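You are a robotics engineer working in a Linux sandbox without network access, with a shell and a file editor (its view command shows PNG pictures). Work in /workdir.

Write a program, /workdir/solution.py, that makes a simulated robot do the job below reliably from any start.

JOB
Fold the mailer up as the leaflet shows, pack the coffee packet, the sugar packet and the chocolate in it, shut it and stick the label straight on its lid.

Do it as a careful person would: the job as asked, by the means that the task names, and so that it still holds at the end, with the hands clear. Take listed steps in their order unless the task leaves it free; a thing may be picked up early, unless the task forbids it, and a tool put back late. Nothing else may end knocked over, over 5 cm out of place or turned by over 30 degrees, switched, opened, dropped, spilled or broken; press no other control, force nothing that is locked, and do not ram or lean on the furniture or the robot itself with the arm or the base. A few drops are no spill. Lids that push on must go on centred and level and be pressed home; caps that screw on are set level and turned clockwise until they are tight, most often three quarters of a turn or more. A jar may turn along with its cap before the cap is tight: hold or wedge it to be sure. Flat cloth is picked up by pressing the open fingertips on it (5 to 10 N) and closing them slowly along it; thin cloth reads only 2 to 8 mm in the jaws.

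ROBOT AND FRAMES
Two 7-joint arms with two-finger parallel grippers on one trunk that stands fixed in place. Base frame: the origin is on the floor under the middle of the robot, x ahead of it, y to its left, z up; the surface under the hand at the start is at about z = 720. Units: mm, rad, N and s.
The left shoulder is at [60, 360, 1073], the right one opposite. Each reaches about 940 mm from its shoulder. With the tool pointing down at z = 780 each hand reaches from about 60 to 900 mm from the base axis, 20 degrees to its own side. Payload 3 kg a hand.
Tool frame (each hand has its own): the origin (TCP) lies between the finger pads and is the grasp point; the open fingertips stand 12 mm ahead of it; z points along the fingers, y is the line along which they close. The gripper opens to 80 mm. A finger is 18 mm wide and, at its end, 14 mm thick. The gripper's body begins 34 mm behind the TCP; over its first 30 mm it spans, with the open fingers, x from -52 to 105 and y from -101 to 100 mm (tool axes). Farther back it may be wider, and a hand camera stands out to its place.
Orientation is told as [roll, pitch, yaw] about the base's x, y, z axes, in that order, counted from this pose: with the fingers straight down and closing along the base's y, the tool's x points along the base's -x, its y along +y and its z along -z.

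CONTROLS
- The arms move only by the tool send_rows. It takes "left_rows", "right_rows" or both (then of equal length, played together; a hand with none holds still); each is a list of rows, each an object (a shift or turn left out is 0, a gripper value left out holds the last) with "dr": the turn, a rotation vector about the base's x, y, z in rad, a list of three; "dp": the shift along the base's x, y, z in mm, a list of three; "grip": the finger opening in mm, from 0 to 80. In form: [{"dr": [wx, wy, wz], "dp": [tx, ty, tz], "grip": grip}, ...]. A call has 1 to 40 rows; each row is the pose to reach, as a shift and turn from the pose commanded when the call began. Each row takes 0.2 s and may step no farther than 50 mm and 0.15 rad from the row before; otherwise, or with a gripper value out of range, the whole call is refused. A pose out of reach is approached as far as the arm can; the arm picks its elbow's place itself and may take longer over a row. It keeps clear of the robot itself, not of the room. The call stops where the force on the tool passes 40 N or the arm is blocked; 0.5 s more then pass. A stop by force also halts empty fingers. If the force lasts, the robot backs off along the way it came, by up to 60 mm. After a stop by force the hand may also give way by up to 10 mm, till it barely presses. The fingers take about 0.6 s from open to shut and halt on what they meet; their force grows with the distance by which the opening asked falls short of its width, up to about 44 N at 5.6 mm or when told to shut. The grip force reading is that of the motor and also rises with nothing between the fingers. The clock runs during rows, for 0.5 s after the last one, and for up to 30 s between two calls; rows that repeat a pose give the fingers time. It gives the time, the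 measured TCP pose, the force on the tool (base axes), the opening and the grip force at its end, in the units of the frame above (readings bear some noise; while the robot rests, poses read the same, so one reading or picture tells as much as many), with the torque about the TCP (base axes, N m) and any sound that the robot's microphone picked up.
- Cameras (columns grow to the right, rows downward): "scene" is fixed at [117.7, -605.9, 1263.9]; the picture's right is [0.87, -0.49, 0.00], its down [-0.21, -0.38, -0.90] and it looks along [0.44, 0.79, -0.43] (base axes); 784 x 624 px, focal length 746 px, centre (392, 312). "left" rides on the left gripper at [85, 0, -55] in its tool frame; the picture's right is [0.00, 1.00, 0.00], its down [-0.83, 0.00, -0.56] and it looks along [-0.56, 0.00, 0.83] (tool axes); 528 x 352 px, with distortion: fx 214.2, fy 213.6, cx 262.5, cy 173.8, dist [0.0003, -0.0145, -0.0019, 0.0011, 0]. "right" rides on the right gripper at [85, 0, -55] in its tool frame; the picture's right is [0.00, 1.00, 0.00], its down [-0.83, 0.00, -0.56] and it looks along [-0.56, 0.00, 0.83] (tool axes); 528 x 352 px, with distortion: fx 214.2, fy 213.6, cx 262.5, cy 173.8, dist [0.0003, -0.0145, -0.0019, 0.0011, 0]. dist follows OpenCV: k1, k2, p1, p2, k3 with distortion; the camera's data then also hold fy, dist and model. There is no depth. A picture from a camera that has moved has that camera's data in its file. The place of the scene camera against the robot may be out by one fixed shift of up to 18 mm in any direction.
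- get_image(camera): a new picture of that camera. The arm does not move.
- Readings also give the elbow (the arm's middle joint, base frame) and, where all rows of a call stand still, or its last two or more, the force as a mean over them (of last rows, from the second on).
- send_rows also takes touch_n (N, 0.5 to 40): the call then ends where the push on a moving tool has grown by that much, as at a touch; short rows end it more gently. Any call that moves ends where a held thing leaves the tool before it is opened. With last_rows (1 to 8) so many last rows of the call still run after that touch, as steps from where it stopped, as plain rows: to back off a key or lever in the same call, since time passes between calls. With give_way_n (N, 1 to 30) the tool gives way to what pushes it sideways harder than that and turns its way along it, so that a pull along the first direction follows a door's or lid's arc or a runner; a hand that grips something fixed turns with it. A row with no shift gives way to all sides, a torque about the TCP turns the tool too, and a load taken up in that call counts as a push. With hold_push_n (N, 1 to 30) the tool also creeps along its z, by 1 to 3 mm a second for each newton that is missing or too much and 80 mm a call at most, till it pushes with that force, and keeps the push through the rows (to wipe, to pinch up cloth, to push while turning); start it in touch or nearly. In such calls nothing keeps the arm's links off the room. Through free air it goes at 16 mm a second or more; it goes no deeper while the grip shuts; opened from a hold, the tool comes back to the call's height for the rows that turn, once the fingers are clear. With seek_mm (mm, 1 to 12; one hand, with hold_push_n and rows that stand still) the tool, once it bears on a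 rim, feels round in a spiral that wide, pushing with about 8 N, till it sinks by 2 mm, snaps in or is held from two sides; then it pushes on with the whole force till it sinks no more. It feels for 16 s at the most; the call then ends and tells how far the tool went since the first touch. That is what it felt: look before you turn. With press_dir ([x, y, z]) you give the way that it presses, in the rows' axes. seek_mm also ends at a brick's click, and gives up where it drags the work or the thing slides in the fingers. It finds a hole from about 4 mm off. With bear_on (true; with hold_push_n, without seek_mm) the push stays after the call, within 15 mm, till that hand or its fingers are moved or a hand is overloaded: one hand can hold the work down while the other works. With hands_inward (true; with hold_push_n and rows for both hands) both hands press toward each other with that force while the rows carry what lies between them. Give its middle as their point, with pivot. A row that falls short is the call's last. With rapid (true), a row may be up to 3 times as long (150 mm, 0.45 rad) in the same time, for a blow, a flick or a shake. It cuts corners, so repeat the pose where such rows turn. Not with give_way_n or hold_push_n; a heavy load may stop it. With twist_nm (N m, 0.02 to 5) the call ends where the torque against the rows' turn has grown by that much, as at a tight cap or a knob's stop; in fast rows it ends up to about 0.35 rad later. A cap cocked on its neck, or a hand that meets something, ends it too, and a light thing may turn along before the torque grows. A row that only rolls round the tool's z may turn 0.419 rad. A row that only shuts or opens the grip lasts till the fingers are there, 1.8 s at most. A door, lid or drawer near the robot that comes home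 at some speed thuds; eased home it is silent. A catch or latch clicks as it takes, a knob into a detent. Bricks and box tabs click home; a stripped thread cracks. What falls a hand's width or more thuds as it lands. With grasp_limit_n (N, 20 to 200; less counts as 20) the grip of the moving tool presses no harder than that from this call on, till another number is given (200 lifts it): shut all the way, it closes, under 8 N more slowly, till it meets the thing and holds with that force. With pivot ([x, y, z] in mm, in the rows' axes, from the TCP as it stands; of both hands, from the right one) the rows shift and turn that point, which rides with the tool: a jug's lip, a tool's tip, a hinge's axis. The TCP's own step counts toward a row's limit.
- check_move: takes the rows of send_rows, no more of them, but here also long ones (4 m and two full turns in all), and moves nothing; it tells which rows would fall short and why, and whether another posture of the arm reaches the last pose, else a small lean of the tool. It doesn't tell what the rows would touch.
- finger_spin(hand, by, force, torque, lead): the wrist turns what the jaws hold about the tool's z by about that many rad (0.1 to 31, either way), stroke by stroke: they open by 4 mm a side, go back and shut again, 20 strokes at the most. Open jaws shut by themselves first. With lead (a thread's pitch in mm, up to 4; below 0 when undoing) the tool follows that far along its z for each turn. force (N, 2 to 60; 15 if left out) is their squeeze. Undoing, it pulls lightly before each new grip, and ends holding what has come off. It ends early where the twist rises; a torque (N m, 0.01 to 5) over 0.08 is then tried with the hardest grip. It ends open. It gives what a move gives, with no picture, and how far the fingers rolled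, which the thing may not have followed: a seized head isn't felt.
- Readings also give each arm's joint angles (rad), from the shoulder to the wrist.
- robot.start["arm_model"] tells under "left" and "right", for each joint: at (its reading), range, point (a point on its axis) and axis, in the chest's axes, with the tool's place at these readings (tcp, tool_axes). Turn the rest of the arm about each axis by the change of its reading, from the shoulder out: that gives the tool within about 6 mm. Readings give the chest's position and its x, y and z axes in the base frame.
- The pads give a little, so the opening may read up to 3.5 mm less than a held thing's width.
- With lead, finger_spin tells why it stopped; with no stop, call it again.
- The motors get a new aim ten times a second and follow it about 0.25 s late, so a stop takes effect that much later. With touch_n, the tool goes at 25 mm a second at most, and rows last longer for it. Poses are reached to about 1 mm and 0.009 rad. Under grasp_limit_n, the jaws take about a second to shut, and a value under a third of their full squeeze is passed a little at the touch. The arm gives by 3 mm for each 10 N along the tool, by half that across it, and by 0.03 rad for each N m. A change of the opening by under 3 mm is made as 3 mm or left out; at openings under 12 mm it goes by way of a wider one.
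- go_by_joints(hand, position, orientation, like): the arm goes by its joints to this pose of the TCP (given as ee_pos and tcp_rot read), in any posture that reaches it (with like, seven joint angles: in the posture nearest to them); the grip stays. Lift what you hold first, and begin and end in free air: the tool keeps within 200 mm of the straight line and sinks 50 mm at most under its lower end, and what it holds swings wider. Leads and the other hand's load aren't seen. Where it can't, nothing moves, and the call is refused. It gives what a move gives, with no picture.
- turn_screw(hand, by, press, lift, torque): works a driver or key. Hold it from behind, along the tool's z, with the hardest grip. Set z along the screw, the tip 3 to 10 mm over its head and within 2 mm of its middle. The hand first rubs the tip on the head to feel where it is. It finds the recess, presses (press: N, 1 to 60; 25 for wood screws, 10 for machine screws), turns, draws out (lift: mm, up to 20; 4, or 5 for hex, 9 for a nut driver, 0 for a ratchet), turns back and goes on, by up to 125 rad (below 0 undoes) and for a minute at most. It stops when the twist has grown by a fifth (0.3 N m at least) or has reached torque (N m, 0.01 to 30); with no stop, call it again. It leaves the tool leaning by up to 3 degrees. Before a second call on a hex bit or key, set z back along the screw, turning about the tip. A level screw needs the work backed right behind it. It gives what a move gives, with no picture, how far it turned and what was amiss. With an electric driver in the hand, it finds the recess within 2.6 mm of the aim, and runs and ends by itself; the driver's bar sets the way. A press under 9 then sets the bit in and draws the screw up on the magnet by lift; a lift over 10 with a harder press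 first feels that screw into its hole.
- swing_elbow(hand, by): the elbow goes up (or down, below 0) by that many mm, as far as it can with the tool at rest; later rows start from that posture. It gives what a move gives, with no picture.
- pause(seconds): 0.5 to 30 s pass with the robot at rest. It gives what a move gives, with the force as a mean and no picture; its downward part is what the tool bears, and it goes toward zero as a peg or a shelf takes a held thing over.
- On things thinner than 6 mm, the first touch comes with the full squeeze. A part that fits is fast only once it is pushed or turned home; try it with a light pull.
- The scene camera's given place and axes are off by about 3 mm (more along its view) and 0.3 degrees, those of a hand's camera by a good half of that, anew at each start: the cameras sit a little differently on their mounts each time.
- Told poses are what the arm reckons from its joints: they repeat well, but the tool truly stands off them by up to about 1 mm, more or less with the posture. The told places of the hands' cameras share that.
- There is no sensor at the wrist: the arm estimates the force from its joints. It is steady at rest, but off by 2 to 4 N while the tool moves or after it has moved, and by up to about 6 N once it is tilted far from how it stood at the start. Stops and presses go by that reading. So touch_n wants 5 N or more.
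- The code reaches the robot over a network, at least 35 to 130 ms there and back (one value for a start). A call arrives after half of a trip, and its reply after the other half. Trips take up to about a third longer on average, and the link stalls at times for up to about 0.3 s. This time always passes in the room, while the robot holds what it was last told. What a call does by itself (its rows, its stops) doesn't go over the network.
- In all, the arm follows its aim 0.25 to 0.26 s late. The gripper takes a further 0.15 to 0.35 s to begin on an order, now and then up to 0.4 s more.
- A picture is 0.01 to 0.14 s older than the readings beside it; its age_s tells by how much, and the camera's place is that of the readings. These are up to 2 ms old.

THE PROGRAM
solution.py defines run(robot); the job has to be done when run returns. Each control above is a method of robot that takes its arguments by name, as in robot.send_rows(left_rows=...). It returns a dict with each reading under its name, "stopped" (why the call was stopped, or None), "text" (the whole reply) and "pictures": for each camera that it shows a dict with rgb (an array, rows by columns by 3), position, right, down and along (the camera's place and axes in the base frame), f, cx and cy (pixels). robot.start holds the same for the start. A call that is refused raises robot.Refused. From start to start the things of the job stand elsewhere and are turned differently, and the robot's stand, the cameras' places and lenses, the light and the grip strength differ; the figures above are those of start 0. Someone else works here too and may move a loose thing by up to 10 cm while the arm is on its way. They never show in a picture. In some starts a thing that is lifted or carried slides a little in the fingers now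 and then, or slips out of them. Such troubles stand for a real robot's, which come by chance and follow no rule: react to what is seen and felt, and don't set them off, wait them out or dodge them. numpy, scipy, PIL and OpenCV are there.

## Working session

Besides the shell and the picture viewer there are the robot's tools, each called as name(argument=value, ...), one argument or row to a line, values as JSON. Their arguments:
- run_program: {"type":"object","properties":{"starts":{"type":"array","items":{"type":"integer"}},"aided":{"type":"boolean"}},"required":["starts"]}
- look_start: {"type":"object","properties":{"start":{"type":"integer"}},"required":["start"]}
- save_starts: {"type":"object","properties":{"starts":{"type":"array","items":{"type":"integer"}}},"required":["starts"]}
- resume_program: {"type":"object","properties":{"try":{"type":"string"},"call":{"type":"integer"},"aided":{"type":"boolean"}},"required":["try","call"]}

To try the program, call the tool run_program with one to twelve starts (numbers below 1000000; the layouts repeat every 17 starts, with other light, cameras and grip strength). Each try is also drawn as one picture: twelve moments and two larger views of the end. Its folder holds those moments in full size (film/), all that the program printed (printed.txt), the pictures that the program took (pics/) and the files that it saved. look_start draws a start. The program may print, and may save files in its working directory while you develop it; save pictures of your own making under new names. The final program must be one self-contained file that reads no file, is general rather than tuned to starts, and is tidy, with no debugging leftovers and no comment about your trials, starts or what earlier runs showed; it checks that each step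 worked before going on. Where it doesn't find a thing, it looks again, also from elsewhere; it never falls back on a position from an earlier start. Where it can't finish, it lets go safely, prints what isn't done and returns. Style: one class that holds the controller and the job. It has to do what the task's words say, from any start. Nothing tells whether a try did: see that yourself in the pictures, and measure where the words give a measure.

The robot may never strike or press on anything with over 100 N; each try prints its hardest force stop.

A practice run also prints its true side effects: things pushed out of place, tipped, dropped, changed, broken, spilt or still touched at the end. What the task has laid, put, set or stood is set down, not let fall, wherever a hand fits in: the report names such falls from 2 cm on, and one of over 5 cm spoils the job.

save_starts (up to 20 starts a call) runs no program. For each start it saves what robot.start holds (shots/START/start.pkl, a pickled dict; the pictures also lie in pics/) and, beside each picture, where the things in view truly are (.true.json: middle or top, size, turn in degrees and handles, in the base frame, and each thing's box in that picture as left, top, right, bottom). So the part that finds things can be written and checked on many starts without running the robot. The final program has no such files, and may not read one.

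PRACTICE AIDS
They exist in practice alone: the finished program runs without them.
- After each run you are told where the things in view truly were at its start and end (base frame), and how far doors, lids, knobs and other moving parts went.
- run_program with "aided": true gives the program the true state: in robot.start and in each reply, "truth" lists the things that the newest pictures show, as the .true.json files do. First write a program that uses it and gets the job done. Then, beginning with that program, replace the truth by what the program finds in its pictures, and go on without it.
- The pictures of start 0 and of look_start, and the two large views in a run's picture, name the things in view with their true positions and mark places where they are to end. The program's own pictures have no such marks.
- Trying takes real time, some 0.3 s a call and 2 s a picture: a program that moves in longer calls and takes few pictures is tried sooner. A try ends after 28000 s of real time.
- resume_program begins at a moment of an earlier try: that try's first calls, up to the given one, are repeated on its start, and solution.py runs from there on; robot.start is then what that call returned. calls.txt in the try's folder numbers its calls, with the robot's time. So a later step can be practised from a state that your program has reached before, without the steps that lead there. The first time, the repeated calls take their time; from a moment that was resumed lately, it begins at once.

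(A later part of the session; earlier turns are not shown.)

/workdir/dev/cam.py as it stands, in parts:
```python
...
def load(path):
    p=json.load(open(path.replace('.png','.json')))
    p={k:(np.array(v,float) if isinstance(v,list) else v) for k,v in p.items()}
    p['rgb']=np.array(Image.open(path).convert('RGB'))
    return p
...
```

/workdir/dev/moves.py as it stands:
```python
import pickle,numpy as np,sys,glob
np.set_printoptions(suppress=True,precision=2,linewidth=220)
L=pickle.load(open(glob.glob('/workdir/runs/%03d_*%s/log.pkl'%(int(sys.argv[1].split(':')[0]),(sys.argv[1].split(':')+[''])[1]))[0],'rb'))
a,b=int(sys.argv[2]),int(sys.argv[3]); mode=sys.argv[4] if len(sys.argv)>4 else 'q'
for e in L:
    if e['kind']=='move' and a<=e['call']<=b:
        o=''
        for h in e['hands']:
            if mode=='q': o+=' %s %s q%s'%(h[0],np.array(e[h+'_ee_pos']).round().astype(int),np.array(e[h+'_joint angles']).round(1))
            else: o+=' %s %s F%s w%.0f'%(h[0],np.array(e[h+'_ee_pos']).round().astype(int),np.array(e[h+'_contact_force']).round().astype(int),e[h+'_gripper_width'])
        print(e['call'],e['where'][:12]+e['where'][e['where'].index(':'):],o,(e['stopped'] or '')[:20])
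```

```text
truly, parts that move: mailer right lid wing turns from 90 (shut) to 0 (open) degrees: 0 at the start, -95.6 to 146.4 on the way, 89.2 at the end; mailer right back ear turns from 90 (shut) to 0 (open) degrees: 0 at the start, -39.4 to 152.9 on the way, 89.6 at the end; mailer lid turns from 90 (shut) to 0 (open) degrees: 0 at the start, -4.5 to 91.4 on the way, 91.4 at the end; mailer tuck flap turns from 90 (shut) to 0 (open) degrees: -0 at the start, -4.2 to 111.5 on the way, 88.7 at the end; mailer left inner wall turns from 90 (shut) to 0 (open) degrees: 0 at the start, 0 to 111.8 on the way, 98.6 at the end; mailer left wall top turns from 90 (shut) to 0 (open) degrees: 0 at the start, 0 to 99.4 on the way, 80.8 at the end; mailer left back ear turns from 90 (shut) to 0 (open) degrees: 0 at the start, -39.4 to 153.8 on the way, 89.6 at the end; corn mill crank turns from 0 (shut) to 360 (open) degrees: -0 at the start, -0 to -0 on the way, -0 at the end
 side_wall_is_l c392 [468 -27 -90] e[-0.5  0.8 -0.2] q0.76 LOW=90 LIW=108(99)
DONE

start 33: the program ran to its end; ended at 1095 s after 561 calls; force stops 1, the hardest at 40 N; side effects: none; picture: runs/104_start33/film.png
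truly, at the start (base frame, mm): mailer middle [402.0, 37.0, 721.0], turned -101.0 degrees; coffee packet middle [454.0, 449.0, 738.0], turned -84.0 degrees; mailer inside top [406.0, 36.0, 723.0], turned -101.0 degrees; sugar packet middle [541.0, 454.0, 737.0], turned -89.0 degrees; chocolate middle [629.0, 459.0, 736.0], turned -85.0 degrees; label middle [546.0, -284.0, 795.0], turned -83.0 degrees; order board middle [548.0, 454.0, 735.0], turned -87.0 degrees; mailer left inner wall middle [446.0, 257.0, 721.0], turned to 0.0 degrees (shut 90.0, open 0.0); mailer left wall top middle [438.0, 218.0, 721.0], turned to 0.0 degrees (shut 90.0, open 0.0); mailer left outer wall middle [431.0, 179.0, 721.0], turned to 0.0 degrees (shut 90.0, open 0.0); mailer left back ear middle [531.0, 150.0, 721.0], turned to 0.0 degrees (shut 90.0, open 0.0); mailer right outer wall middle [373.0, -105.0, 721.0], turned to 0.0 degrees (shut 90.0, open 0.0); mailer right back ear middle [477.0, -117.0, 721.0], turned to 0.0 degrees (shut 90.0, open 0.0); mailer right wall top middle [366.0, -144.0, 721.0], turned to 0.0 degrees (shut 90.0, open 0.0); mailer back wall middle [506.0, 16.0, 721.0], turned to -0.0 degrees (shut 90.0, open 0.0); mailer right front ear middle [273.0, -76.0, 721.0], turned to -0.0 degrees (shut 90.0, open 0.0)
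truly, at the end (base frame, mm): label middle [546.0, -284.0, 795.0], turned -83.0 degrees; label feeder middle [572.0, -281.0, 757.0], turned -83.0 degrees; mailer right wall top middle [455.0, -107.0, 795.0], turned to 81.4 degrees (shut 90.0, open 0.0); mailer right outer wall middle [455.0, -111.0, 758.0], turned to 89.7 degrees (shut 90.0, open 0.0); mailer right inner wall middle [455.0, -104.0, 760.0], turned to 98.0 degrees (shut 90.0, open 0.0); mailer left wall top middle [457.0, 103.0, 795.0], turned to 80.1 degrees (shut 90.0, open 0.0); mailer left lid wing middle [457.0, 95.0, 765.0], turned to 89.2 degrees (shut 90.0, open 0.0); mailer left outer wall middle [457.0, 106.0, 758.0], turned to 89.7 degrees (shut 90.0, open 0.0); mailer left inner wall middle [457.0, 99.0, 760.0], turned to 99.3 degrees (shut 90.0, open 0.0); mailer lid middle [456.0, -2.0, 792.0], turned to 90.9 degrees (shut 90.0, open 0.0); mailer front wall middle [386.0, -1.0, 758.0], turned to 89.3 degrees (shut 90.0, open 0.0); mailer back wall middle [524.0, -3.0, 758.0], turned to 91.0 degrees (shut 90.0, open 0.0); corn mill crank middle [460.0, -629.0, 905.0], turned to -0.0 degrees (shut 0.0, open 360.0); red funnel middle [434.0, -240.0, 530.0], turned -90.0 degrees; funnel board middle [532.0, -302.0, 521.0], turned -90.0 degrees; order board middle [548.0, 454.0, 735.0], turned -87.0 degrees
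truly, parts that move: mailer left inner wall turns from 90 (shut) to 0 (open) degrees: 0 at the start, 0 to 116.6 on the way, 99.3 at the end; mailer left wall top turns from 90 (shut) to 0 (open) degrees: 0 at the start, 0 to 99.5 on the way, 80.1 at the end; mailer left outer wall turns from 90 (shut) to 0 (open) degrees: 0 at the start, 0 to 90.3 on the way, 89.7 at the end; mailer left back ear turns from 90 (shut) to 0 (open) degrees: 0 at the start, -39 to 153.3 on the way, 89.6 at the end; mailer right outer wall turns from 90 (shut) to 0 (open) degrees: 0 at the start, -0.1 to 90.3 on the way, 89.7 at the end; mailer right back ear turns from 90 (shut) to 0 (open) degrees: 0 at the start, -39 to 152.3 on the way, 89.6 at the end; mailer right wall top turns from 90 (shut) to 0 (open) degrees: 0 at the start, -0.2 to 99.5 on the way, 81.4 at the end; mailer back wall turns from 90 (shut) to 0 (open) degrees: -0 at the start, -1.3 to 150.7 on the way, 91 at the end
   RESUME c88 stopped in row 4 (right hand): the force on the tool passed its limit 
 ears_are_folde c303 [472  92 -74] e[0.2 1.3 0.2] q0.55 back=72 RBE=89 RFE=84
   RESUME c339 stopped in row 31 (right hand): the held thing left the tool; the comm
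   RESUME c341 stopped in row 3 (right hand): the held thing left the tool; the comma
   HANDGAP 4 steady:1053
   SHORT right  row 2 (row 2: joint 5 at its end (1 is at the shoulder); short by 37.0 mm and 0.0 rad) peel_label:1435
  TROUBLE c552 a pose is out of reach [('lay_label', 1442), ('peel_label', 1435)]
   SHORT right  row 4 (row 4: the arm would meet the robot's body; short by 4.0 mm and 0.0 rad) back_off:849
FAIL #10 a pose is out of reach [('stick_label', 1466), ('attempt', 1618), ('attempt', 863), ('back_off', 849)]
   SHORT right  row 1 (row 1: the arm would meet the robot's body; short by 13.0 mm and 0.0 rad) back_off:849
The right hand could not get clear: a pose is out of reach.
```

```bash
cd /workdir/dev; python - <<'E'
import pickle,numpy as np
np.set_printoptions(suppress=True,precision=1,linewidth=220)
for s in (17,19,25,18,28,29,30):
    L=pickle.load(open(f'/workdir/runs/104_start{s}/log.pkl','rb'))
    print('==',s); n=0
    for e in L:
        if e['kind']=='move' and e['where'].startswith(('peel','lay_l')):
            h='right'; print(e['call'],e['where'],'t%.1f'%e['time'],np.array(e[h+'_ee_pos']).round(1),np.array(e[h+'_contact_force']),'w',e[h+'_gripper_width'],'gf',e[h+'_gripper_force'],(e['stopped'] or '')[:40], e['place'].round() if n==5 else ''); n+=1
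            if n>=11: break
        if e['kind']=='thing' and e['name']=='label' and e['tag']==10 and n==0: print('  label',e['got'][0].round(1),round(e['got'][1]),e['T'].get('label',{}).get('centre'))
E
```

```text
== 17
  label [ 600.7 -201.4  795. ] 109 [600.0, -202.0, 795.0]
  label [ 603.9 -202.7  795. ] 109 [600.0, -202.0, 795.0]
534 peel_label:1435 t1046.9 [ 521.1 -230.4  808.4] [-0.9 -1.2  0.1] w 29.8 gf 0.1  
535 peel_label:1436 t1048.3 [ 558.2 -218.1  803.4] [-1.2 -2.8  1.4] w 29.8 gf 0.0  
536 peel_label:1437 t1049.8 [ 560.5 -217.2  810.8] [ 7.   0.1 17.4] w 1.3 gf 29.3  
537 peel_label:1438 t1055.2 [ 580.5 -211.4  909.6] [ 0.7 -1.5 -1. ] w 0.4 gf 28.7  
540 lay_label:1447 t1057.4 [447.6 -14.3 930.6] [ 1.  -4.6  0. ] w 0.4 gf 28.7  
541 lay_label:1448 t1059.0 [448.3 -12.6 887.5] [ 0.1 -2.7  2.3] w 0.4 gf 29.1  [456.   6. -89.]
542 lay_label:1449 t1063.9 [414.2 -14.7 816.4] [ 2.5 -2.2  1.3] w 0.4 gf 29.3  
543 lay_label:1452 t1065.8 [419.  -14.1 822.1] [-1.8 -3.4 -0.9] w 14.4 gf 0.0  
544 lay_label:1453 t1069.5 [388.5 -14.5 823.1] [ 1.3 -1.4 -0.1] w 14.4 gf 0.1  
545 lay_label:1454 t1072.0 [ 445.3 -209.  1009.3] [-0.8 -0.4  0.2] w 79.6 gf 0.1  
== 19
  label [ 657.3 -240.1  795. ] 88 [659.0, -241.0, 795.0]
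  label [ 661.  -240.1  795. ] 88 [659.0, -241.0, 795.0]
545 peel_label:1435 t1093.3 [ 573.1 -237.8  804.8] [-2.2 -1.1  0.9] w 30.0 gf 0.1  
546 peel_label:1436 t1094.7 [ 612.7 -238.1  803.6] [-2.8 -0.5  1.6] w 30.0 gf 0.2  
547 peel_label:1437 t1096.4 [ 616.2 -238.8  812.3] [ 0.7 -1.9 21.3] w 0.3 gf 42.3  
548 peel_label:1438 t1101.6 [ 634.3 -238.3  908.4] [-2.2 -0.3 -2.1] w 0.3 gf 41.7  
551 lay_label:1447 t1104.2 [443.5 -20.2 929.7] [-2.  -1.5 -0.4] w 0.3 gf 42.2  
552 lay_label:1448 t1105.8 [444.5 -20.2 887.7] [-1.8  0.1  2.1] w 0.3 gf 42.4  [453.  -1. -91.]
553 lay_label:1449 t1110.8 [410.8 -19.1 816.7] [-2.4 -1.6  0.8] w 0.3 gf 41.8  
554 lay_label:1452 t1112.7 [413.9 -19.6 822.6] [-2.9 -1.3 -1. ] w 14.3 gf 0.0  
555 lay_label:1453 t1116.4 [384.2 -18.  822.5] [-1.4 -2.9  1.3] w 14.3 gf 0.0  
556 lay_label:1454 t1119.2 [ 442.4 -216.6 1010.2] [-2.3  3.   0.3] w 80.1 gf 0.0  
== 25
  label [ 669.1 -367.2  795. ] 96 [672.0, -367.0, 795.0]
  label [ 672.5 -368.   795. ] 96 [672.0, -367.0, 795.0]
559 peel_label:1435 t1099.8 [ 584.5 -376.9  803.6] [ 0.4 -1.2  0.8] w 30.4 gf 0.1  
560 peel_label:1436 t1101.4 [ 624.8 -372.3  804.4] [0.  0.1 2.6] w 30.4 gf 0.1  
561 peel_label:1437 t1103.2 [ 627.  -372.3  810.9] [ 5.2  0.4 19.3] w 2.3 gf 27.2  
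562 peel_label:1438 t1108.5 [ 647.5 -370.8  910.5] [-0.6 -0.1  1.2] w 0.3 gf 25.6  
565 lay_label:1447 t1111.4 [444.8 -22.5 929.6] [ 1.8 -2.5  1.6] w 0.3 gf 25.6  
566 lay_label:1448 t1113.0 [445.2 -22.5 888. ] [0.4 0.8 0.9] w 0.3 gf 25.4  [454.  -4. -92.]
567 lay_label:1449 t1118.0 [411.  -21.7 817.1] [0.2 0.3 2.2] w 0.3 gf 25.1  
568 lay_label:1452 t1119.8 [415.8 -21.8 821.8] [-0.5 -1.4  1.9] w 14.5 gf 0.0  
569 lay_label:1453 t1123.6 [384.8 -20.9 822.3] [-0.8  0.7  1.2] w 14.5 gf 0.0  
570 lay_label:1454 t1126.0 [ 444.3 -218.2 1010. ] [-1.6  0.3  1.4] w 79.9 gf 0.1  
== 18
  label [ 668.4 -372.3  795. ] 72 [669.0, -373.0, 795.0]
  label [ 670.7 -374.5  795. ] 72 [669.0, -373.0, 795.0]
538 peel_label:1435 t1084.9 [ 586.2 -347.7  803.9] [1.8 0.3 2. ] w 29.5 gf 0.0  
539 peel_label:1436 t1086.5 [ 625.2 -360.3  804.1] [0.4 0.2 1.7] w 29.5 gf 0.0  
540 peel_label:1437 t1088.1 [ 627.9 -361.4  811.6] [ 4.7 -2.1 20.8] w 0.7 gf 32.7  
541 peel_label:1438 t1093.5 [ 646.3 -365.6  909. ] [0.5 0.4 1.1] w 0.4 gf 32.7  
544 lay_label:1447 t1096.5 [452.7 -21.4 930.6] [ 0.9 -2.1  1.1] w 0.4 gf 32.6  
545 lay_label:1448 t1098.2 [454.1 -21.  886.9] [ 0.7 -0.7  1.6] w 0.4 gf 32.6  [461.  -2. -89.]
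546 lay_label:1449 t1103.2 [419.5 -21.8 817.5] [ 2.  -0.6  2. ] w 0.4 gf 33.0  
547 lay_label:1452 t1105.0 [424.  -21.1 821.9] [ 1.1 -0.7  0.2] w 14.4 gf 0.1  
548 lay_label:1453 t1108.9 [393.7 -22.  822. ] [ 1.9 -0.5  1.2] w 14.4 gf 0.1  
549 lay_label:1454 t1111.4 [ 451.2 -216.9 1011.1] [ 0.8  0.7 -0.1] w 79.6 gf 0.1  
== 28
  label [ 660.7 -339.   795. ] 64 [662.0, -340.0, 795.0]
  label [ 662.4 -339.8  795. ] 63 [662.0, -340.0, 795.0]
535 peel_label:1435 t1085.0 [ 583.6 -300.1  804. ] [ 0.2  0.1 -0.1] w 29.9 gf 0.0  
536 peel_label:1436 t1086.6 [ 618.9 -318.   803.9] [ 0.9  0.3 -0.6] w 29.9 gf 0.0  
537 peel_label:1437 t1088.5 [ 621.1 -318.7  811.2] [ 0.6 -0.7 17.6] w 2.0 gf 24.7  
538 peel_label:1438 t1093.9 [ 639.9 -329.2  909.5] [ 1.8 -1.2  1.9] w 0.3 gf 25.0  
541 lay_label:1447 t1097.1 [443.8 -16.5 930.3] [-0.3 -0.2 -0.8] w 0.3 gf 25.2  
542 lay_label:1448 t1098.8 [445.3 -16.  887. ] [-1.3  1.2  0.2] w 0.3 gf 25.2  [453.   3. -90.]
543 lay_label:1449 t1103.8 [410.7 -17.1 817.4] [-0.6 -0.4  1.9] w 0.3 gf 25.2  
544 lay_label:1452 t1105.7 [414.7 -17.2 822.6] [-0.9  1.2 -0.3] w 14.3 gf 0.1  
545 lay_label:1453 t1109.4 [384.9 -16.3 821.9] [ 0.   1.3 -0.2] w 14.3 gf 0.0  
546 lay_label:1454 t1112.0 [ 443.1 -212.9 1010.4] [ 0.6  0.5 -1.1] w 79.9 gf 0.1  
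== 29
  label [ 605.2 -205.9  795. ] 115 [606.0, -206.0, 795.0]
  label [ 606.6 -205.1  795. ] 115 [606.0, -206.0, 795.0]
525 peel_label:1435 t1038.2 [ 526.6 -242.5  804.1] [ 1.  -2.1 -0.5] w 30.1 gf 0.1  
526 peel_label:1436 t1039.7 [ 564.  -224.9  803.9] [-1.5 -1.8  0.5] w 30.1 gf 0.2  
527 peel_label:1437 t1041.3 [ 564.5 -224.4  809.3] [ 3.9 -2.2 13.7] w 3.5 gf 23.7  
528 peel_label:1438 t1046.7 [ 584.5 -215.5  911.4] [ 0.9 -2.8 -0.5] w 0.3 gf 24.5  
531 lay_label:1447 t1049.0 [447.9 -18.7 930.9] [-0.3 -2.7  1. ] w 0.3 gf 24.4  
532 lay_label:1448 t1050.5 [450.  -19.7 887.3] [ 0.4 -0.4  0.4] w 0.3 gf 24.2  [457.  -0. -88.]
533 lay_label:1449 t1055.5 [415.4 -19.7 816.7] [ 1.7 -1.1  0.4] w 0.3 gf 23.6  
534 lay_label:1452 t1057.3 [419.1 -20.  822.3] [ 0.4 -1.8 -0.8] w 14.4 gf 0.1  
535 lay_label:1453 t1060.9 [389.3 -20.4 822.3] [-0.4 -1.3  2.5] w 14.4 gf 0.0  
536 lay_label:1454 t1063.3 [ 446.7 -215.3 1010. ] [-0.8 -2.2  0.5] w 80.0 gf 0.0  
== 30
  label [ 584.1 -306.   795. ] 77 [584.0, -307.0, 795.0]
  label [ 584.9 -307.8  795. ] 77 [584.0, -307.0, 795.0]
567 peel_label:1435 t1101.0 [ 499.5 -287.9  804.7] [ 3.6  3.6 -0.7] w 30.4 gf 0.0  
568 peel_label:1436 t1102.4 [ 537.7 -296.7  802.9] [3.8 2.8 0.7] w 30.4 gf 0.2  
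569 peel_label:1437 t1104.0 [ 540.8 -297.5  811.3] [ 6.   0.7 23.9] w 1.2 gf 34.3  
570 peel_label:1438 t1109.3 [ 559.7 -302.4  909.3] [ 3.3  3.1 -0.4] w 0.3 gf 32.7  
573 lay_label:1447 t1111.7 [450.3 -19.5 929.9] [ 2.5  1.1 -0.9] w 0.3 gf 32.6  
574 lay_label:1448 t1113.4 [450.  -20.7 887.6] [ 4.3  3.6 -0.5] w 0.3 gf 32.6  [459.  -1. -90.]
575 lay_label:1449 t1118.4 [417.2 -20.1 816.8] [3.2 3.  0.6] w 0.3 gf 32.7  
576 lay_label:1452 t1120.2 [421.1 -19.8 822. ] [ 4.   3.1 -1. ] w 14.3 gf 0.0  
577 lay_label:1453 t1123.9 [390.8 -20.1 822.1] [ 4.   3.3 -1. ] w 14.3 gf 0.2  
578 lay_label:1454 t1126.4 [ 448.7 -216.5 1010.8] [2.3 1.2 0.6] w 79.7 gf 0.0  
```

View /workdir/runs/104_start18/film.png

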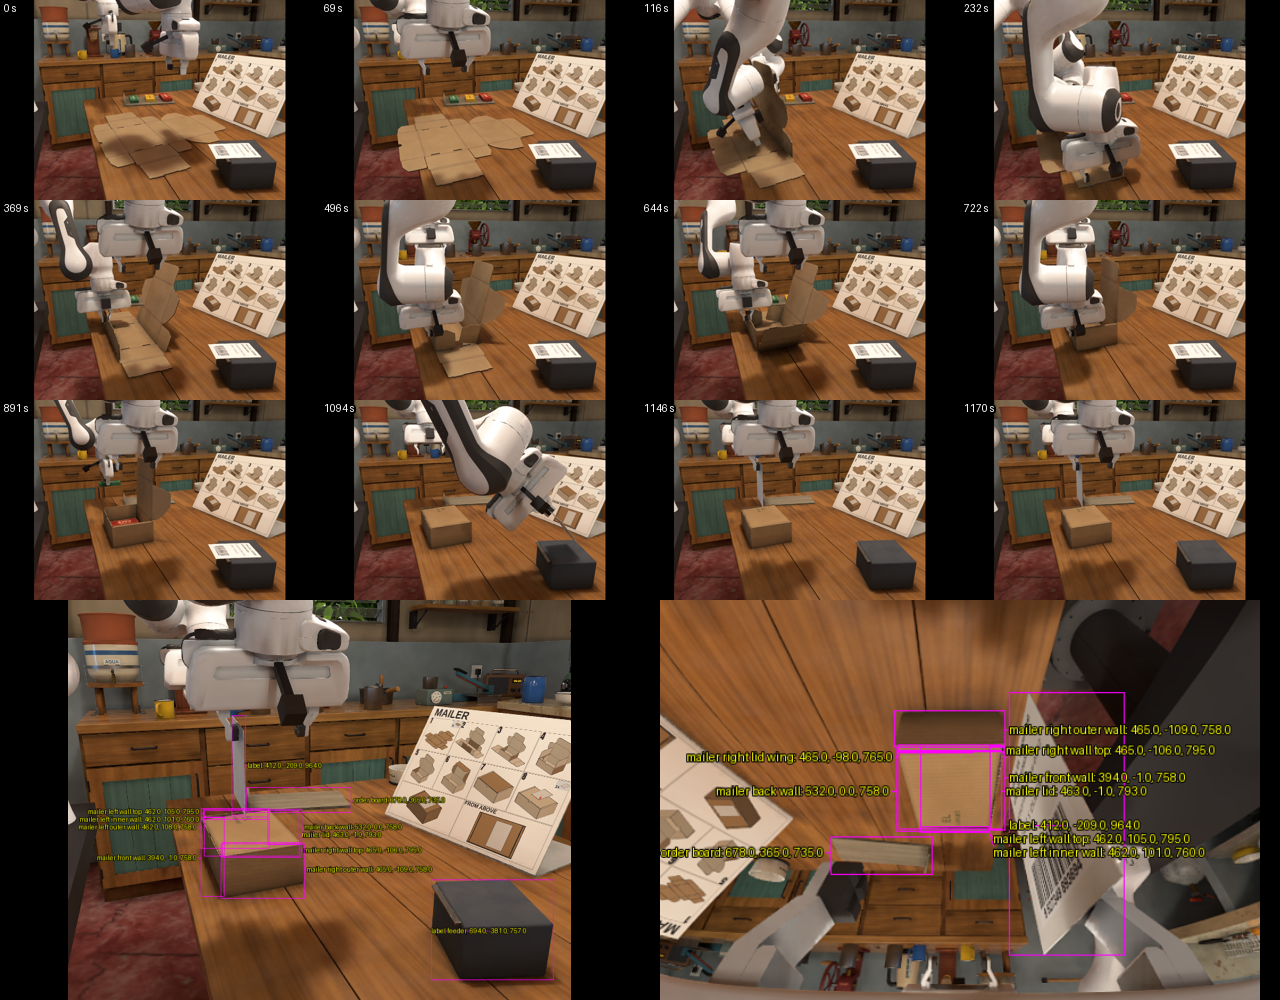

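```bash
cd /workdir/dev; python moves.py 104:t21 56 82 f; python moves.py 104:t21 60 82 q; sed -n 1098,1106p /workdir/runs/104_start21/solution.py; echo; python moves.py 104:t26 56 100 f; grep -n "" /workdir/runs/104_start26/dev.txt | cut -c1-200 | head -30
```

```text
59 get_under_wi:1083  r [315 -70 764] F[ 0 -2  0] w80 
60 get_under_wi:1085  r [315 -69 737] F[ 3 -3 13] w80 
63 start_back_c:1102  l [378  67 882] F[7 1 3] w0 
65 start_back_c:1103  l [378  67 882] F[6 2 4] w0 r [313 -69 737] F[-1 -5 14] w79 
67 start_back_c:1104  l [ 420  160 1010] F[-1  2  0] w80 
68 start_back_c:1105  r [313 -69 737] F[-2 -4 13] w79 
69 start_back_c:1105  r [314 -70 797] F[ 0 -2 -2] w80 
70 start_back_c:1105  r [ 340 -119  850] F[-2 -1 -1] w80 
74 back_off:851:851  l [ 420  160 1010] F[-2  1  1] w80 
75 back_off:847:847  r [ 340 -119  849] F[ 0 -2 -1] w80 
76 back_off:849:849  r [ 337 -120  862] F[ 0 -1 -1] w80 
80 back_off:851:851  l [ 420  160 1010] F[-1  1  0] w80 
81 back_off:847:847  r [ 337 -120  862] F[-1 -1 -1] w80 
82 back_off:849:849  r [ 337 -120  862] F[-1 -1 -1] w80 
60 get_under_wi:1085  r [315 -69 737] q[-0.7  1.4  1.2  2.7 -2.2  1.4  2. ] 
63 start_back_c:1102  l [378  67 882] q[-0.7  0.7  1.   2.4  0.8  1.1 -1.1] 
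65 start_back_c:1103  l [378  67 882] q[-0.7  0.7  1.   2.4  0.8  1.1 -1.1] r [313 -69 737] q[-0.7  1.4  1.2  2.7 -2.2  1.4  2. ] 
67 start_back_c:1104  l [ 420  160 1010] q[-0.5 -0.6  0.9  2.6  0.9  1.  -1.8] 
68 start_back_c:1105  r [313 -69 737] q[-0.7  1.4  1.2  2.7 -2.2  1.4  2. ] 
69 start_back_c:1105  r [314 -70 797] q[-0.8  1.4  1.4  2.7 -2.   1.5  2. ] 
70 start_back_c:1105  r [ 340 -119  850] q[-1.1  1.4  1.5  2.8 -1.8  1.3  1.4] 
74 back_off:851:851  l [ 420  160 1010] q[ 1.1 -0.5 -0.7  2.7 -0.   0.7 -1.1] 
75 back_off:847:847  r [ 340 -119  849] q[-1.1  1.4  1.5  2.8 -1.8  1.3  1.4] 
76 back_off:849:849  r [ 337 -120  862] q[-1.1  0.6  1.6  2.8 -1.5  0.6  1.4] 
80 back_off:851:851  l [ 420  160 1010] q[ 1.1 -0.5 -0.7  2.7 -0.1  0.7 -1.1] 
81 back_off:847:847  r [ 337 -120  862] q[-1.1  0.6  1.6  2.8 -1.5  0.6  1.4] 
82 back_off:849:849  r [ 337 -120  862] q[-1.1  0.6  1.6  2.8 -1.5  0.6  1.4] 
            raise RuntimeError('the wing lies badly on the fingers')

        def lifting(back):
            return under_wing(back, contact + np.interp(back, (22, 100), (0, 1)) * np.array([1, 4]))
        self.move('left', *sweep(lifting, 25, 100, 5))
        self.wait(10)
        self.withdraw('left', *sweep(lifting, 100, 32, 5), shifted(lifting(32), 60, 0, 5), shifted(lifting(32), 120, 15, 60))
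        self.release('right')


56 get_under_wi:1080  r [248 -91 790] F[2 1 0] w80 
57 get_under_wi:1081  r [366 -90 803] F[ 0 -1  0] w80 
61 get_under_wi:1083  r [366 -90 763] F[ 1 -1  1] w80 
62 get_under_wi:1085  r [366 -90 737] F[ 4 -3 16] w79 
65 start_back_c:1102  l [414  52 891] F[2 0 0] w0 
67 start_back_c:1103  l [413  52 891] F[ 3 -1  0] w0 r [364 -89 737] F[ 1 -2 15] w80 
69 start_back_c:1104  l [ 420  142 1010] F[-2 -3 -1] w80 
70 start_back_c:1105  r [364 -89 737] F[ 0 -2 15] w80 
71 start_back_c:1105  r [366 -89 797] F[ 2 -1 -1] w80 
72 start_back_c:1105  r [ 420 -288 1010] F[ 1 -1  0] w80 
83 drag:993:993  l [394  86 809] F[-2 -3 -2] w0 
87 drag:993:993  l [393  87 746] F[ 0 -3 -2] w0 
88 drag:993:993  l [394  87 735] F[-2 -3 -2] w0 stopped in row 9 (le
89 drag:993:993  r [ 394 -234  809] F[0 0 1] w0 
93 drag:993:993  r [ 394 -234  746] F[ 0 -2  0] w0 
94 drag:993:993  r [ 394 -234  735] F[1 0 2] w0 stopped in row 8 (ri
95 drag:995:995  l [394  87 735] F[-3  0  8] w0 
96 drag:995:995  r [ 394 -234  735] F[ 1 -1 11] w0 
97 drag:1001:1001  l [402  93 735] F[-2 -3 -1] w0 r [ 401 -228  735] F[ 0 -2  3] w10 stopped in row 4 (ri
98 back_off:847:847  l [402  92 735] F[-1 -3  0] w25 
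99 back_off:849:849  l [ 402   92 1020] F[ 0 -2 -3] w25 
1:#0 c0
2: find coffee packet [643.6 463.1 748. ] e[-1.4 -1.9  0.  -0.8]
3: find sugar packet [645.3 375.2 746. ] e[ 0.3 -1.8  0.   0.2]
4: find chocolate [645.4 285.9 745. ] e[ 1.4 -3.1  0.5 -0.3]
5: find label [ 587.9 -373.9  795. ] e[-3.1 -1.9  0.  -0.1]
6: survey c13 [429 -23 -80] e[-0.2 -0.4  0.1] q0.95 
7: survey c16 [428 -23 -80] e[-1.4  0.1 -0.1] q0.95 
8: edge 290.5 end -585.8642774893997 mount [-0.1 -0.9  3.   0.   0.   0.2] [ 1.3  0.  -1.3 -0.1  0.2  0. ]
9:#1 c16
10: drag c44 [386 -90 -90] e[-1.   0.  -0.1] q0.95 
11: get_under_wing c64 [367 -72 -94] e[-0.5 -0.2 -0.2] q0.71 LW=16(19)
12:   LEANT c65 right wrist  o 4 N start_back_crease:1102
13: lid_is_raised c82 [364 -74 -90] e[-1.  -0.4 -0.2] q0.93 back=46 LW=7
14:  TROUBLE c97 stopped in row 4 (right hand): the force on the tool passed its limit at 61 N (the readings are from after the [('raise_back_wall', 1114), ('drag', 1001)]
15: back_wall_stan c116 [374 -70 -91] e[-0.9 -0.1 -0.2] q0.92 back=45
16:  CHECK c116 back_wall_stands ()
17:  TROUBLE c131 stopped in row 4 (right hand): the force on the tool passed its limit at 43 N (the readings are from after the [('raise_back_wall', 1114), ('drag', 1001)]
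18: back_wall_stan c150 [385 -63 -92] e[-0.9 -0.4 -0.2] q0.92 back=44
19:  CHECK c150 back_wall_stands ()
20:  TROUBLE c165 stopped in row 3 (right hand): the force on the tool passed its limit at 42 N (the readings are from after the [('raise_back_wall', 1114), ('drag', 1001)]
21: back_wall_stan c184 [391 -63 -92] e[-0.9 -0.5 -0.2] q0.92 back=44
22:  CHECK c184 back_wall_stands ()
23:FAIL #1 stopped in row 3 (right hand): the force on the tool passed its limit at 42 N (the readings are from after the stop); the commanded pose is now the me [('raise_back', 1481), ('attempt', 161
```

```bash
cd /workdir/dev; python moves.py 104:t26 86 100 q;  python moves.py 104:t26 124 132 q; python - <<'E'
import pickle
L=pickle.load(open('/workdir/runs/104_start26/log.pkl','rb'))
for e in L:
    if e['kind']=='move' and e['call'] in (65,97,131): print(e['text'],'\n')
E
python moves.py 104:t26 20 44 q
```

```text
87 drag:993:993  l [393  87 746] q[-0.   0.6  0.5  2.5 -1.   0.3  1.4] 
88 drag:993:993  l [394  87 735] q[ 0.   0.6  0.5  2.5 -1.   0.3  1.4] stopped in row 9 (le
89 drag:993:993  r [ 394 -234  809] q[ 0.6  0.1 -0.2  2.8  0.2  0.2  0.3] 
93 drag:993:993  r [ 394 -234  746] q[-0.5  0.5  0.6  2.6 -1.4  0.3  1.4] 
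94 drag:993:993  r [ 394 -234  735] q[-0.5  0.5  0.6  2.6 -1.4  0.3  1.4] stopped in row 8 (ri
95 drag:995:995  l [394  87 735] q[ 0.   0.6  0.5  2.5 -1.   0.3  1.5] 
96 drag:995:995  r [ 394 -234  735] q[-0.5  0.5  0.6  2.6 -1.4  0.3  1.4] 
97 drag:1001:1001  l [402  93 735] q[-0.   0.6  0.5  2.4 -1.   0.3  1.4] r [ 401 -228  735] q[-0.5  0.6  0.6  2.6 -1.4  0.3  1.4] stopped in row 4 (ri
98 back_off:847:847  l [402  92 735] q[-0.   0.6  0.5  2.4 -1.   0.3  1.4] 
99 back_off:849:849  l [ 402   92 1020] q[-0.3 -0.5  1.   2.5  0.5  1.   0.3] 
127 drag:993:993  r [ 401 -231  745] q[-0.5  0.5  0.6  2.6 -1.3  0.3  1.3] 
128 drag:993:993  r [ 401 -230  736] q[-0.5  0.6  0.6  2.6 -1.4  0.3  1.4] stopped in row 7 (ri
129 drag:995:995  l [406  90 735] q[ 0.   0.6  0.5  2.4 -1.   0.3  1.4] 
130 drag:995:995  r [ 401 -230  736] q[-0.5  0.6  0.6  2.6 -1.4  0.3  1.4] 
131 drag:1001:1001  l [413  95 735] q[-0.   0.6  0.5  2.4 -1.   0.3  1.4] r [ 409 -224  735] q[-0.5  0.6  0.6  2.6 -1.3  0.3  1.4] stopped in row 4 (ri
132 back_off:847:847  l [413  95 736] q[-0.   0.6  0.5  2.4 -1.   0.3  1.4] 
time: 117.3
left_ee_pos: [413.5, 51.6, 890.8]
left_tcp_rot: [-1.38, -0.178, -0.653]
left_contact_force: [2.4, -0.5, -0.3]
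left_wrist_torque: [0.09, -0.02, -0.1]
left_gripper_width: 0.0
left_gripper_force: 20.3
left_joint angles: [-0.665, 0.777, 0.983, 2.292, 0.757, 1.079, -1.073]
left_elbow: [302.0, 463.1, 1266.0]
right_ee_pos: [364.4, -89.1, 737.4]
right_tcp_rot: [0.0, -0.332, 0.012]
right_contact_force: [0.6, -1.8, 14.9]
right_wrist_torque: [-0.09, 0.2, 0.25]
right_gripper_width: 80.0
right_gripper_force: 0.1
right_joint angles: [-0.621, 1.059, 1.091, 2.571, -2.044, 1.018, 2.065]
right_elbow: [342.0, -472.0, 1193.9]
left joints allow a turn about the tool's z of: [3.316, -3.316]
right joints allow a turn about the tool's z of: [0.175, -6.109]
the right wrist leant on something, up to 4 N
chest position: [-0.5, 0.2, 1073.1]
chest axes: [[1.0, 0.0, 0.0004], [0.0, 1.0, 0.0], [-0.0004, 0.0, 1.0]] 

time: 185.7
left_ee_pos: [402.2, 92.6, 735.2]
left_tcp_rot: [0.002, 0.0, 0.0]
left_contact_force: [-1.6, -3.4, -0.6]
left_wrist_torque: [0.21, -0.34, 0.0]
left_gripper_width: 0.0
left_gripper_force: 27.6
left_joint angles: [-0.007, 0.586, 0.487, 2.45, -1.033, 0.307, 1.421]
left_elbow: [296.1, 323.0, 1295.9]
right_ee_pos: [401.0, -227.7, 735.3]
right_tcp_rot: [0.002, 0.0, -0.006]
right_contact_force: [0.0, -2.3, 3.1]
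right_wrist_torque: [0.22, 0.14, 0.05]
right_gripper_width: 9.9
right_gripper_force: 0.4
right_joint angles: [-0.482, 0.557, 0.572, 2.599, -1.372, 0.295, 1.388]
right_elbow: [281.0, -425.0, 1305.0]
left joints allow a turn about the tool's z of: [5.236, -2.269]
right joints allow a turn about the tool's z of: [0.698, -5.061]
chest position: [0.1, 0.3, 1073.1]
chest axes: [[1.0, 0.0001, -0.0002], [-0.0001, 1.0, -0.0001], [0.0002, 0.0001, 1.0]]
stops so far: 1, the hardest at 61 N
stopped in row 4 (right hand): the force on the tool passed its limit at 61 N (the readings are from after the stop); the commanded pose is now the measured one 

time: 252.5
left_ee_pos: [413.1, 94.7, 735.4]
left_tcp_rot: [-0.005, -0.002, -0.014]
left_contact_force: [-0.3, -2.5, -0.2]
left_wrist_torque: [0.17, 0.0, 0.02]
left_gripper_width: 0.0
left_gripper_force: 30.4
left_joint angles: [-0.014, 0.593, 0.48, 2.435, -1.011, 0.304, 1.368]
left_elbow: [298.0, 325.2, 1293.8]
right_ee_pos: [409.0, -223.7, 735.2]
right_tcp_rot: [0.005, -0.002, -0.014]
right_contact_force: [0.1, 0.8, 1.9]
right_wrist_torque: [-0.02, 0.03, -0.07]
right_gripper_width: 0.0
right_gripper_force: 2.5
right_joint angles: [-0.476, 0.567, 0.578, 2.58, -1.344, 0.3, 1.374]
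right_elbow: [283.0, -424.0, 1303.0]
left joints allow a turn about the tool's z of: [5.061, -2.269]
right joints allow a turn about the tool's z of: [2.618, -5.061]
chest position: [0.1, 0.4, 1073.1]
chest axes: [[1.0, 0.0001, -0.0002], [-0.0001, 1.0, -0.0001], [0.0002, 0.0001, 1.0]]
stops so far: 2, the hardest at 61 N
stopped in row 4 (right hand): the force on the tool passed its limit at 43 N (the readings are from after the stop); the commanded pose is now the measured one 

21 drag:993:993  l [430 140 746] q[-0.2  0.6  0.5  2.5 -1.   0.3  1.4] 
22 drag:993:993  l [430 141 735] q[-0.2  0.6  0.5  2.5 -1.1  0.3  1.5] stopped in row 8 (le
23 drag:993:993  r [ 485 -176  810] q[ 0.9  0.3 -0.4  2.5  0.4  0.4 -0. ] 
26 drag:993:993  r [ 485 -175  745] q[-0.3  0.6  0.5  2.4 -0.9  0.4  0.9] 
27 drag:993:993  r [ 485 -176  735] q[-0.2  0.6  0.5  2.4 -0.9  0.3  0.9] stopped in row 8 (ri
28 drag:995:995  l [430 141 735] q[-0.1  0.6  0.5  2.5 -1.1  0.3  1.5] 
29 drag:995:995  r [ 485 -176  735] q[-0.2  0.6  0.5  2.4 -0.9  0.3  0.9] 
30 drag:1001:1001  l [412  68 735] q[-0.   0.6  0.6  2.4 -1.   0.4  1.4] r [ 410 -253  735] q[-0.2  0.5  0.2  2.6 -1.1  0.1  1.2] 
31 drag:1004:1004  l [ 421  122 1010] q[-1.4  0.9  1.9  2.6 -0.8  0.9 -0.5] r [ 420 -308 1011] q[-2.   1.   2.   2.7 -0.7  1.  -1. ] 
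```

View /workdir/runs/104_start26/film.png

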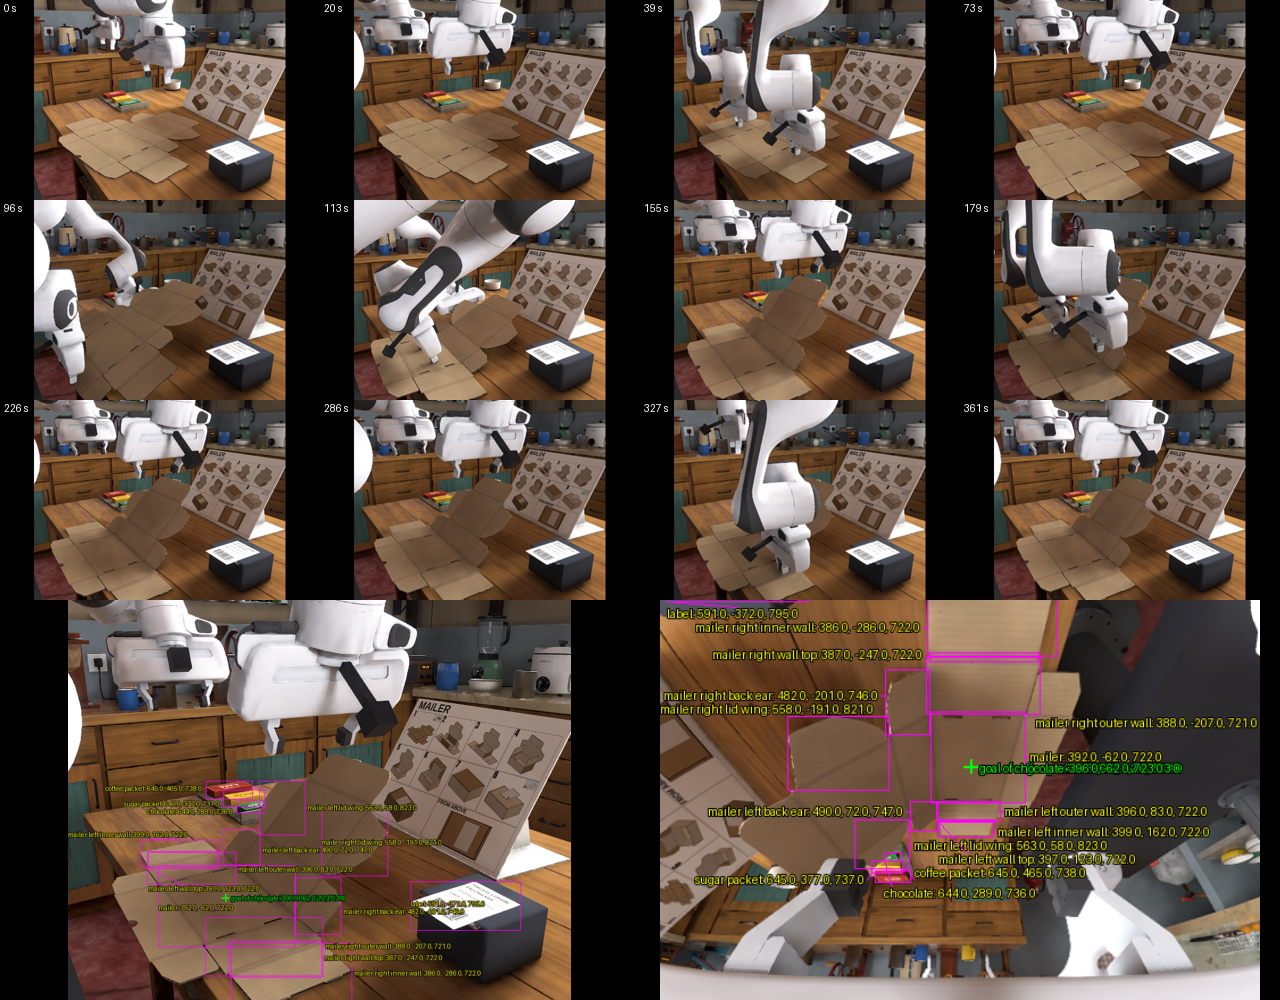

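```bash
cd /workdir/dev; python - <<'E'
import pickle,glob,numpy as np,re
np.set_printoptions(suppress=True,precision=1,linewidth=220)
for f in sorted(glob.glob('/workdir/runs/104_*/log.pkl')+glob.glob('/workdir/runs/095_*/log.pkl')+glob.glob('/workdir/runs/094_*/log.pkl')):
    L=[e for e in pickle.load(open(f,'rb')) if e['kind']=='move']
    for p,e in zip(L,L[1:]):
        t=e['text']
        if 'passed its limit' in t or 'leant' in t:
            m=re.search(r'row (\d+) \((\w+) hand.*at (\d+) N',t); h=m[2] if m else re.search(r'the (\w+) \w+ leant',t)[1]
            print(f[14:25],e['call'],e['where'],m.groups() if m else re.search(r'the .* leant.*',t)[0],np.array(e[h+'_ee_pos']).round(),'F before',p[h+'_contact_force'],'w',p[h+'_gripper_width'],e[h+'_gripper_width'],np.array(e[h+'_joint angles']))
E
cat /workdir/runs/104_start26/calls.txt | sed -n 94,99p | cut -c1-600
```

```text
094_start4/ 93 raise_back_wall:1111 ('3', 'left', '49') [315.  52. 826.] F before [3.7, -2.1, 2.4] w 0.0 0.0 [-0.7  0.7  1.2  2.7  1.3  0.4 -2.1]
094_start4/ 93 raise_back_wall:1111 ('3', 'left', '49') [315.  52. 826.] F before [8.5, 0.7, 6.4] w 0.0 0.0 [-0.7  0.7  1.2  2.7  1.3  0.4 -2.1]
095_start0/ 312 roll_side_wall:1243 ('16', 'right', '41') [402.  34. 827.] F before [-0.8, -2.8, 0.7] w 0.0 54.1 [ 1.6  0.5 -0.8  2.4  1.9  0.7 -0.7]
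095_start1/ 307 roll_side_wall:1243 ('16', 'right', '45') [ 447. -130.  826.] F before [1.1, 0.5, 0.0] w 0.0 53.5 [ 1.2  0.3 -0.8  2.5  1.6  0.8 -1. ]
095_start12 276 roll_side_wall:1243 ('16', 'right', '40') [418.  63. 824.] F before [-0.6, -1.2, 3.0] w 0.0 50.8 [ 1.7  0.6 -0.9  2.3  1.9  0.8 -0.6]
095_start15 68 slide:830 ('7', 'right', '40') [347.  98. 737.] F before [-2.2, -2.5, 14.9] w 80.0 80.0 [ 1.2  0.6 -0.2  2.2 -0.8  0.2  1.9]
095_start16 93 slide:830 ('9', 'right', '40') [348.  53. 738.] F before [-0.6, -0.2, 15.0] w 79.7 79.6 [ 1.4  0.6 -0.4  2.4 -0.7  0.   1.7]
095_start16 352 roll_side_wall:1243 ('15', 'right', '41') [439. -44. 820.] F before [-0.8, -0.1, 0.0] w 0.0 49.0 [ 2.6 -0.8 -2.   2.5  0.9 -0.2 -0.4]
095_start4/ 69 slide:830 ('3', 'right', '40') [320. -67. 738.] F before [0.3, -3.0, 18.7] w 79.6 79.6 [-1.4 -0.7  2.4  2.7 -0.6 -0.3  1.7]
095_start4/ 93 raise_back_wall:1116 the right forearm leant on something, up to 18 N [ 321. -314.  735.] F before [-0.2, 1.2, 18.5] w 79.6 79.4 [-1.8 -0.6  2.4  2.8  1.9  0.4 -2.7]
095_start4/ 93 raise_back_wall:1116 the right forearm leant on something, up to 18 N [ 321. -314.  735.] F before [-2.0, 5.6, 11.4] w 79.4 79.4 [-1.8 -0.6  2.4  2.8  1.9  0.4 -2.7]
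095_start4/ 94 raise_back_wall:1117 the right forearm leant on something, up to 9 N [ 321. -314.  735.] F before [-2.0, 5.6, 11.4] w 79.4 79.6 [-1.8 -0.6  2.4  2.8  1.9  0.4 -2.7]
095_start4/ 143 raise_back_wall:1132 the right forearm leant on something, up to 6 N [ 360. -361.  735.] F before [-1.3, -1.4, 21.7] w 79.6 79.6 [-0.1  0.4  0.4  2.8  1.2 -0.2 -2.7]
095_start4/ 144 raise_back_wall:1133 the right forearm leant on something, up to 4 N [ 360. -361.  735.] F before [-0.9, -0.6, 21.2] w 79.6 79.6 [-0.1  0.4  0.4  2.8  1.2 -0.2 -2.7]
095_start6/ 67 slide:830 ('5', 'right', '71') [331. -48. 737.] F before [3.3, -0.1, 17.5] w 80.0 80.0 [-1.6 -0.6  2.6  2.7 -0.2 -0.2  1.3]
104_start26 65 start_back_crease:1102 the right wrist leant on something, up to 4 N [364. -89. 737.] F before [4.2, -2.7, 15.8] w 79.4 80.0 [-0.6  1.1  1.1  2.6 -2.   1.   2.1]
104_start26 97 drag:1001 ('4', 'right', '61') [ 401. -228.  735.] F before [0.7, -1.3, 10.8] w 0.0 9.9 [-0.5  0.6  0.6  2.6 -1.4  0.3  1.4]
104_start26 131 drag:1001 ('4', 'right', '43') [ 409. -224.  735.] F before [-0.3, -1.8, 10.7] w 0.0 0.0 [-0.5  0.6  0.6  2.6 -1.3  0.3  1.4]
104_start26 165 drag:1001 ('3', 'right', '42') [ 414. -222.  736.] F before [-0.8, -2.0, 11.2] w 0.0 0.0 [-0.5  0.6  0.6  2.6 -1.3  0.3  1.4]
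94 182.3 s send_rows
95 183.4 s send_rows
96 184.4 s send_rows
97 185.7 s send_rows
98 187.4 s send_rows
99 192.1 s send_rows
```

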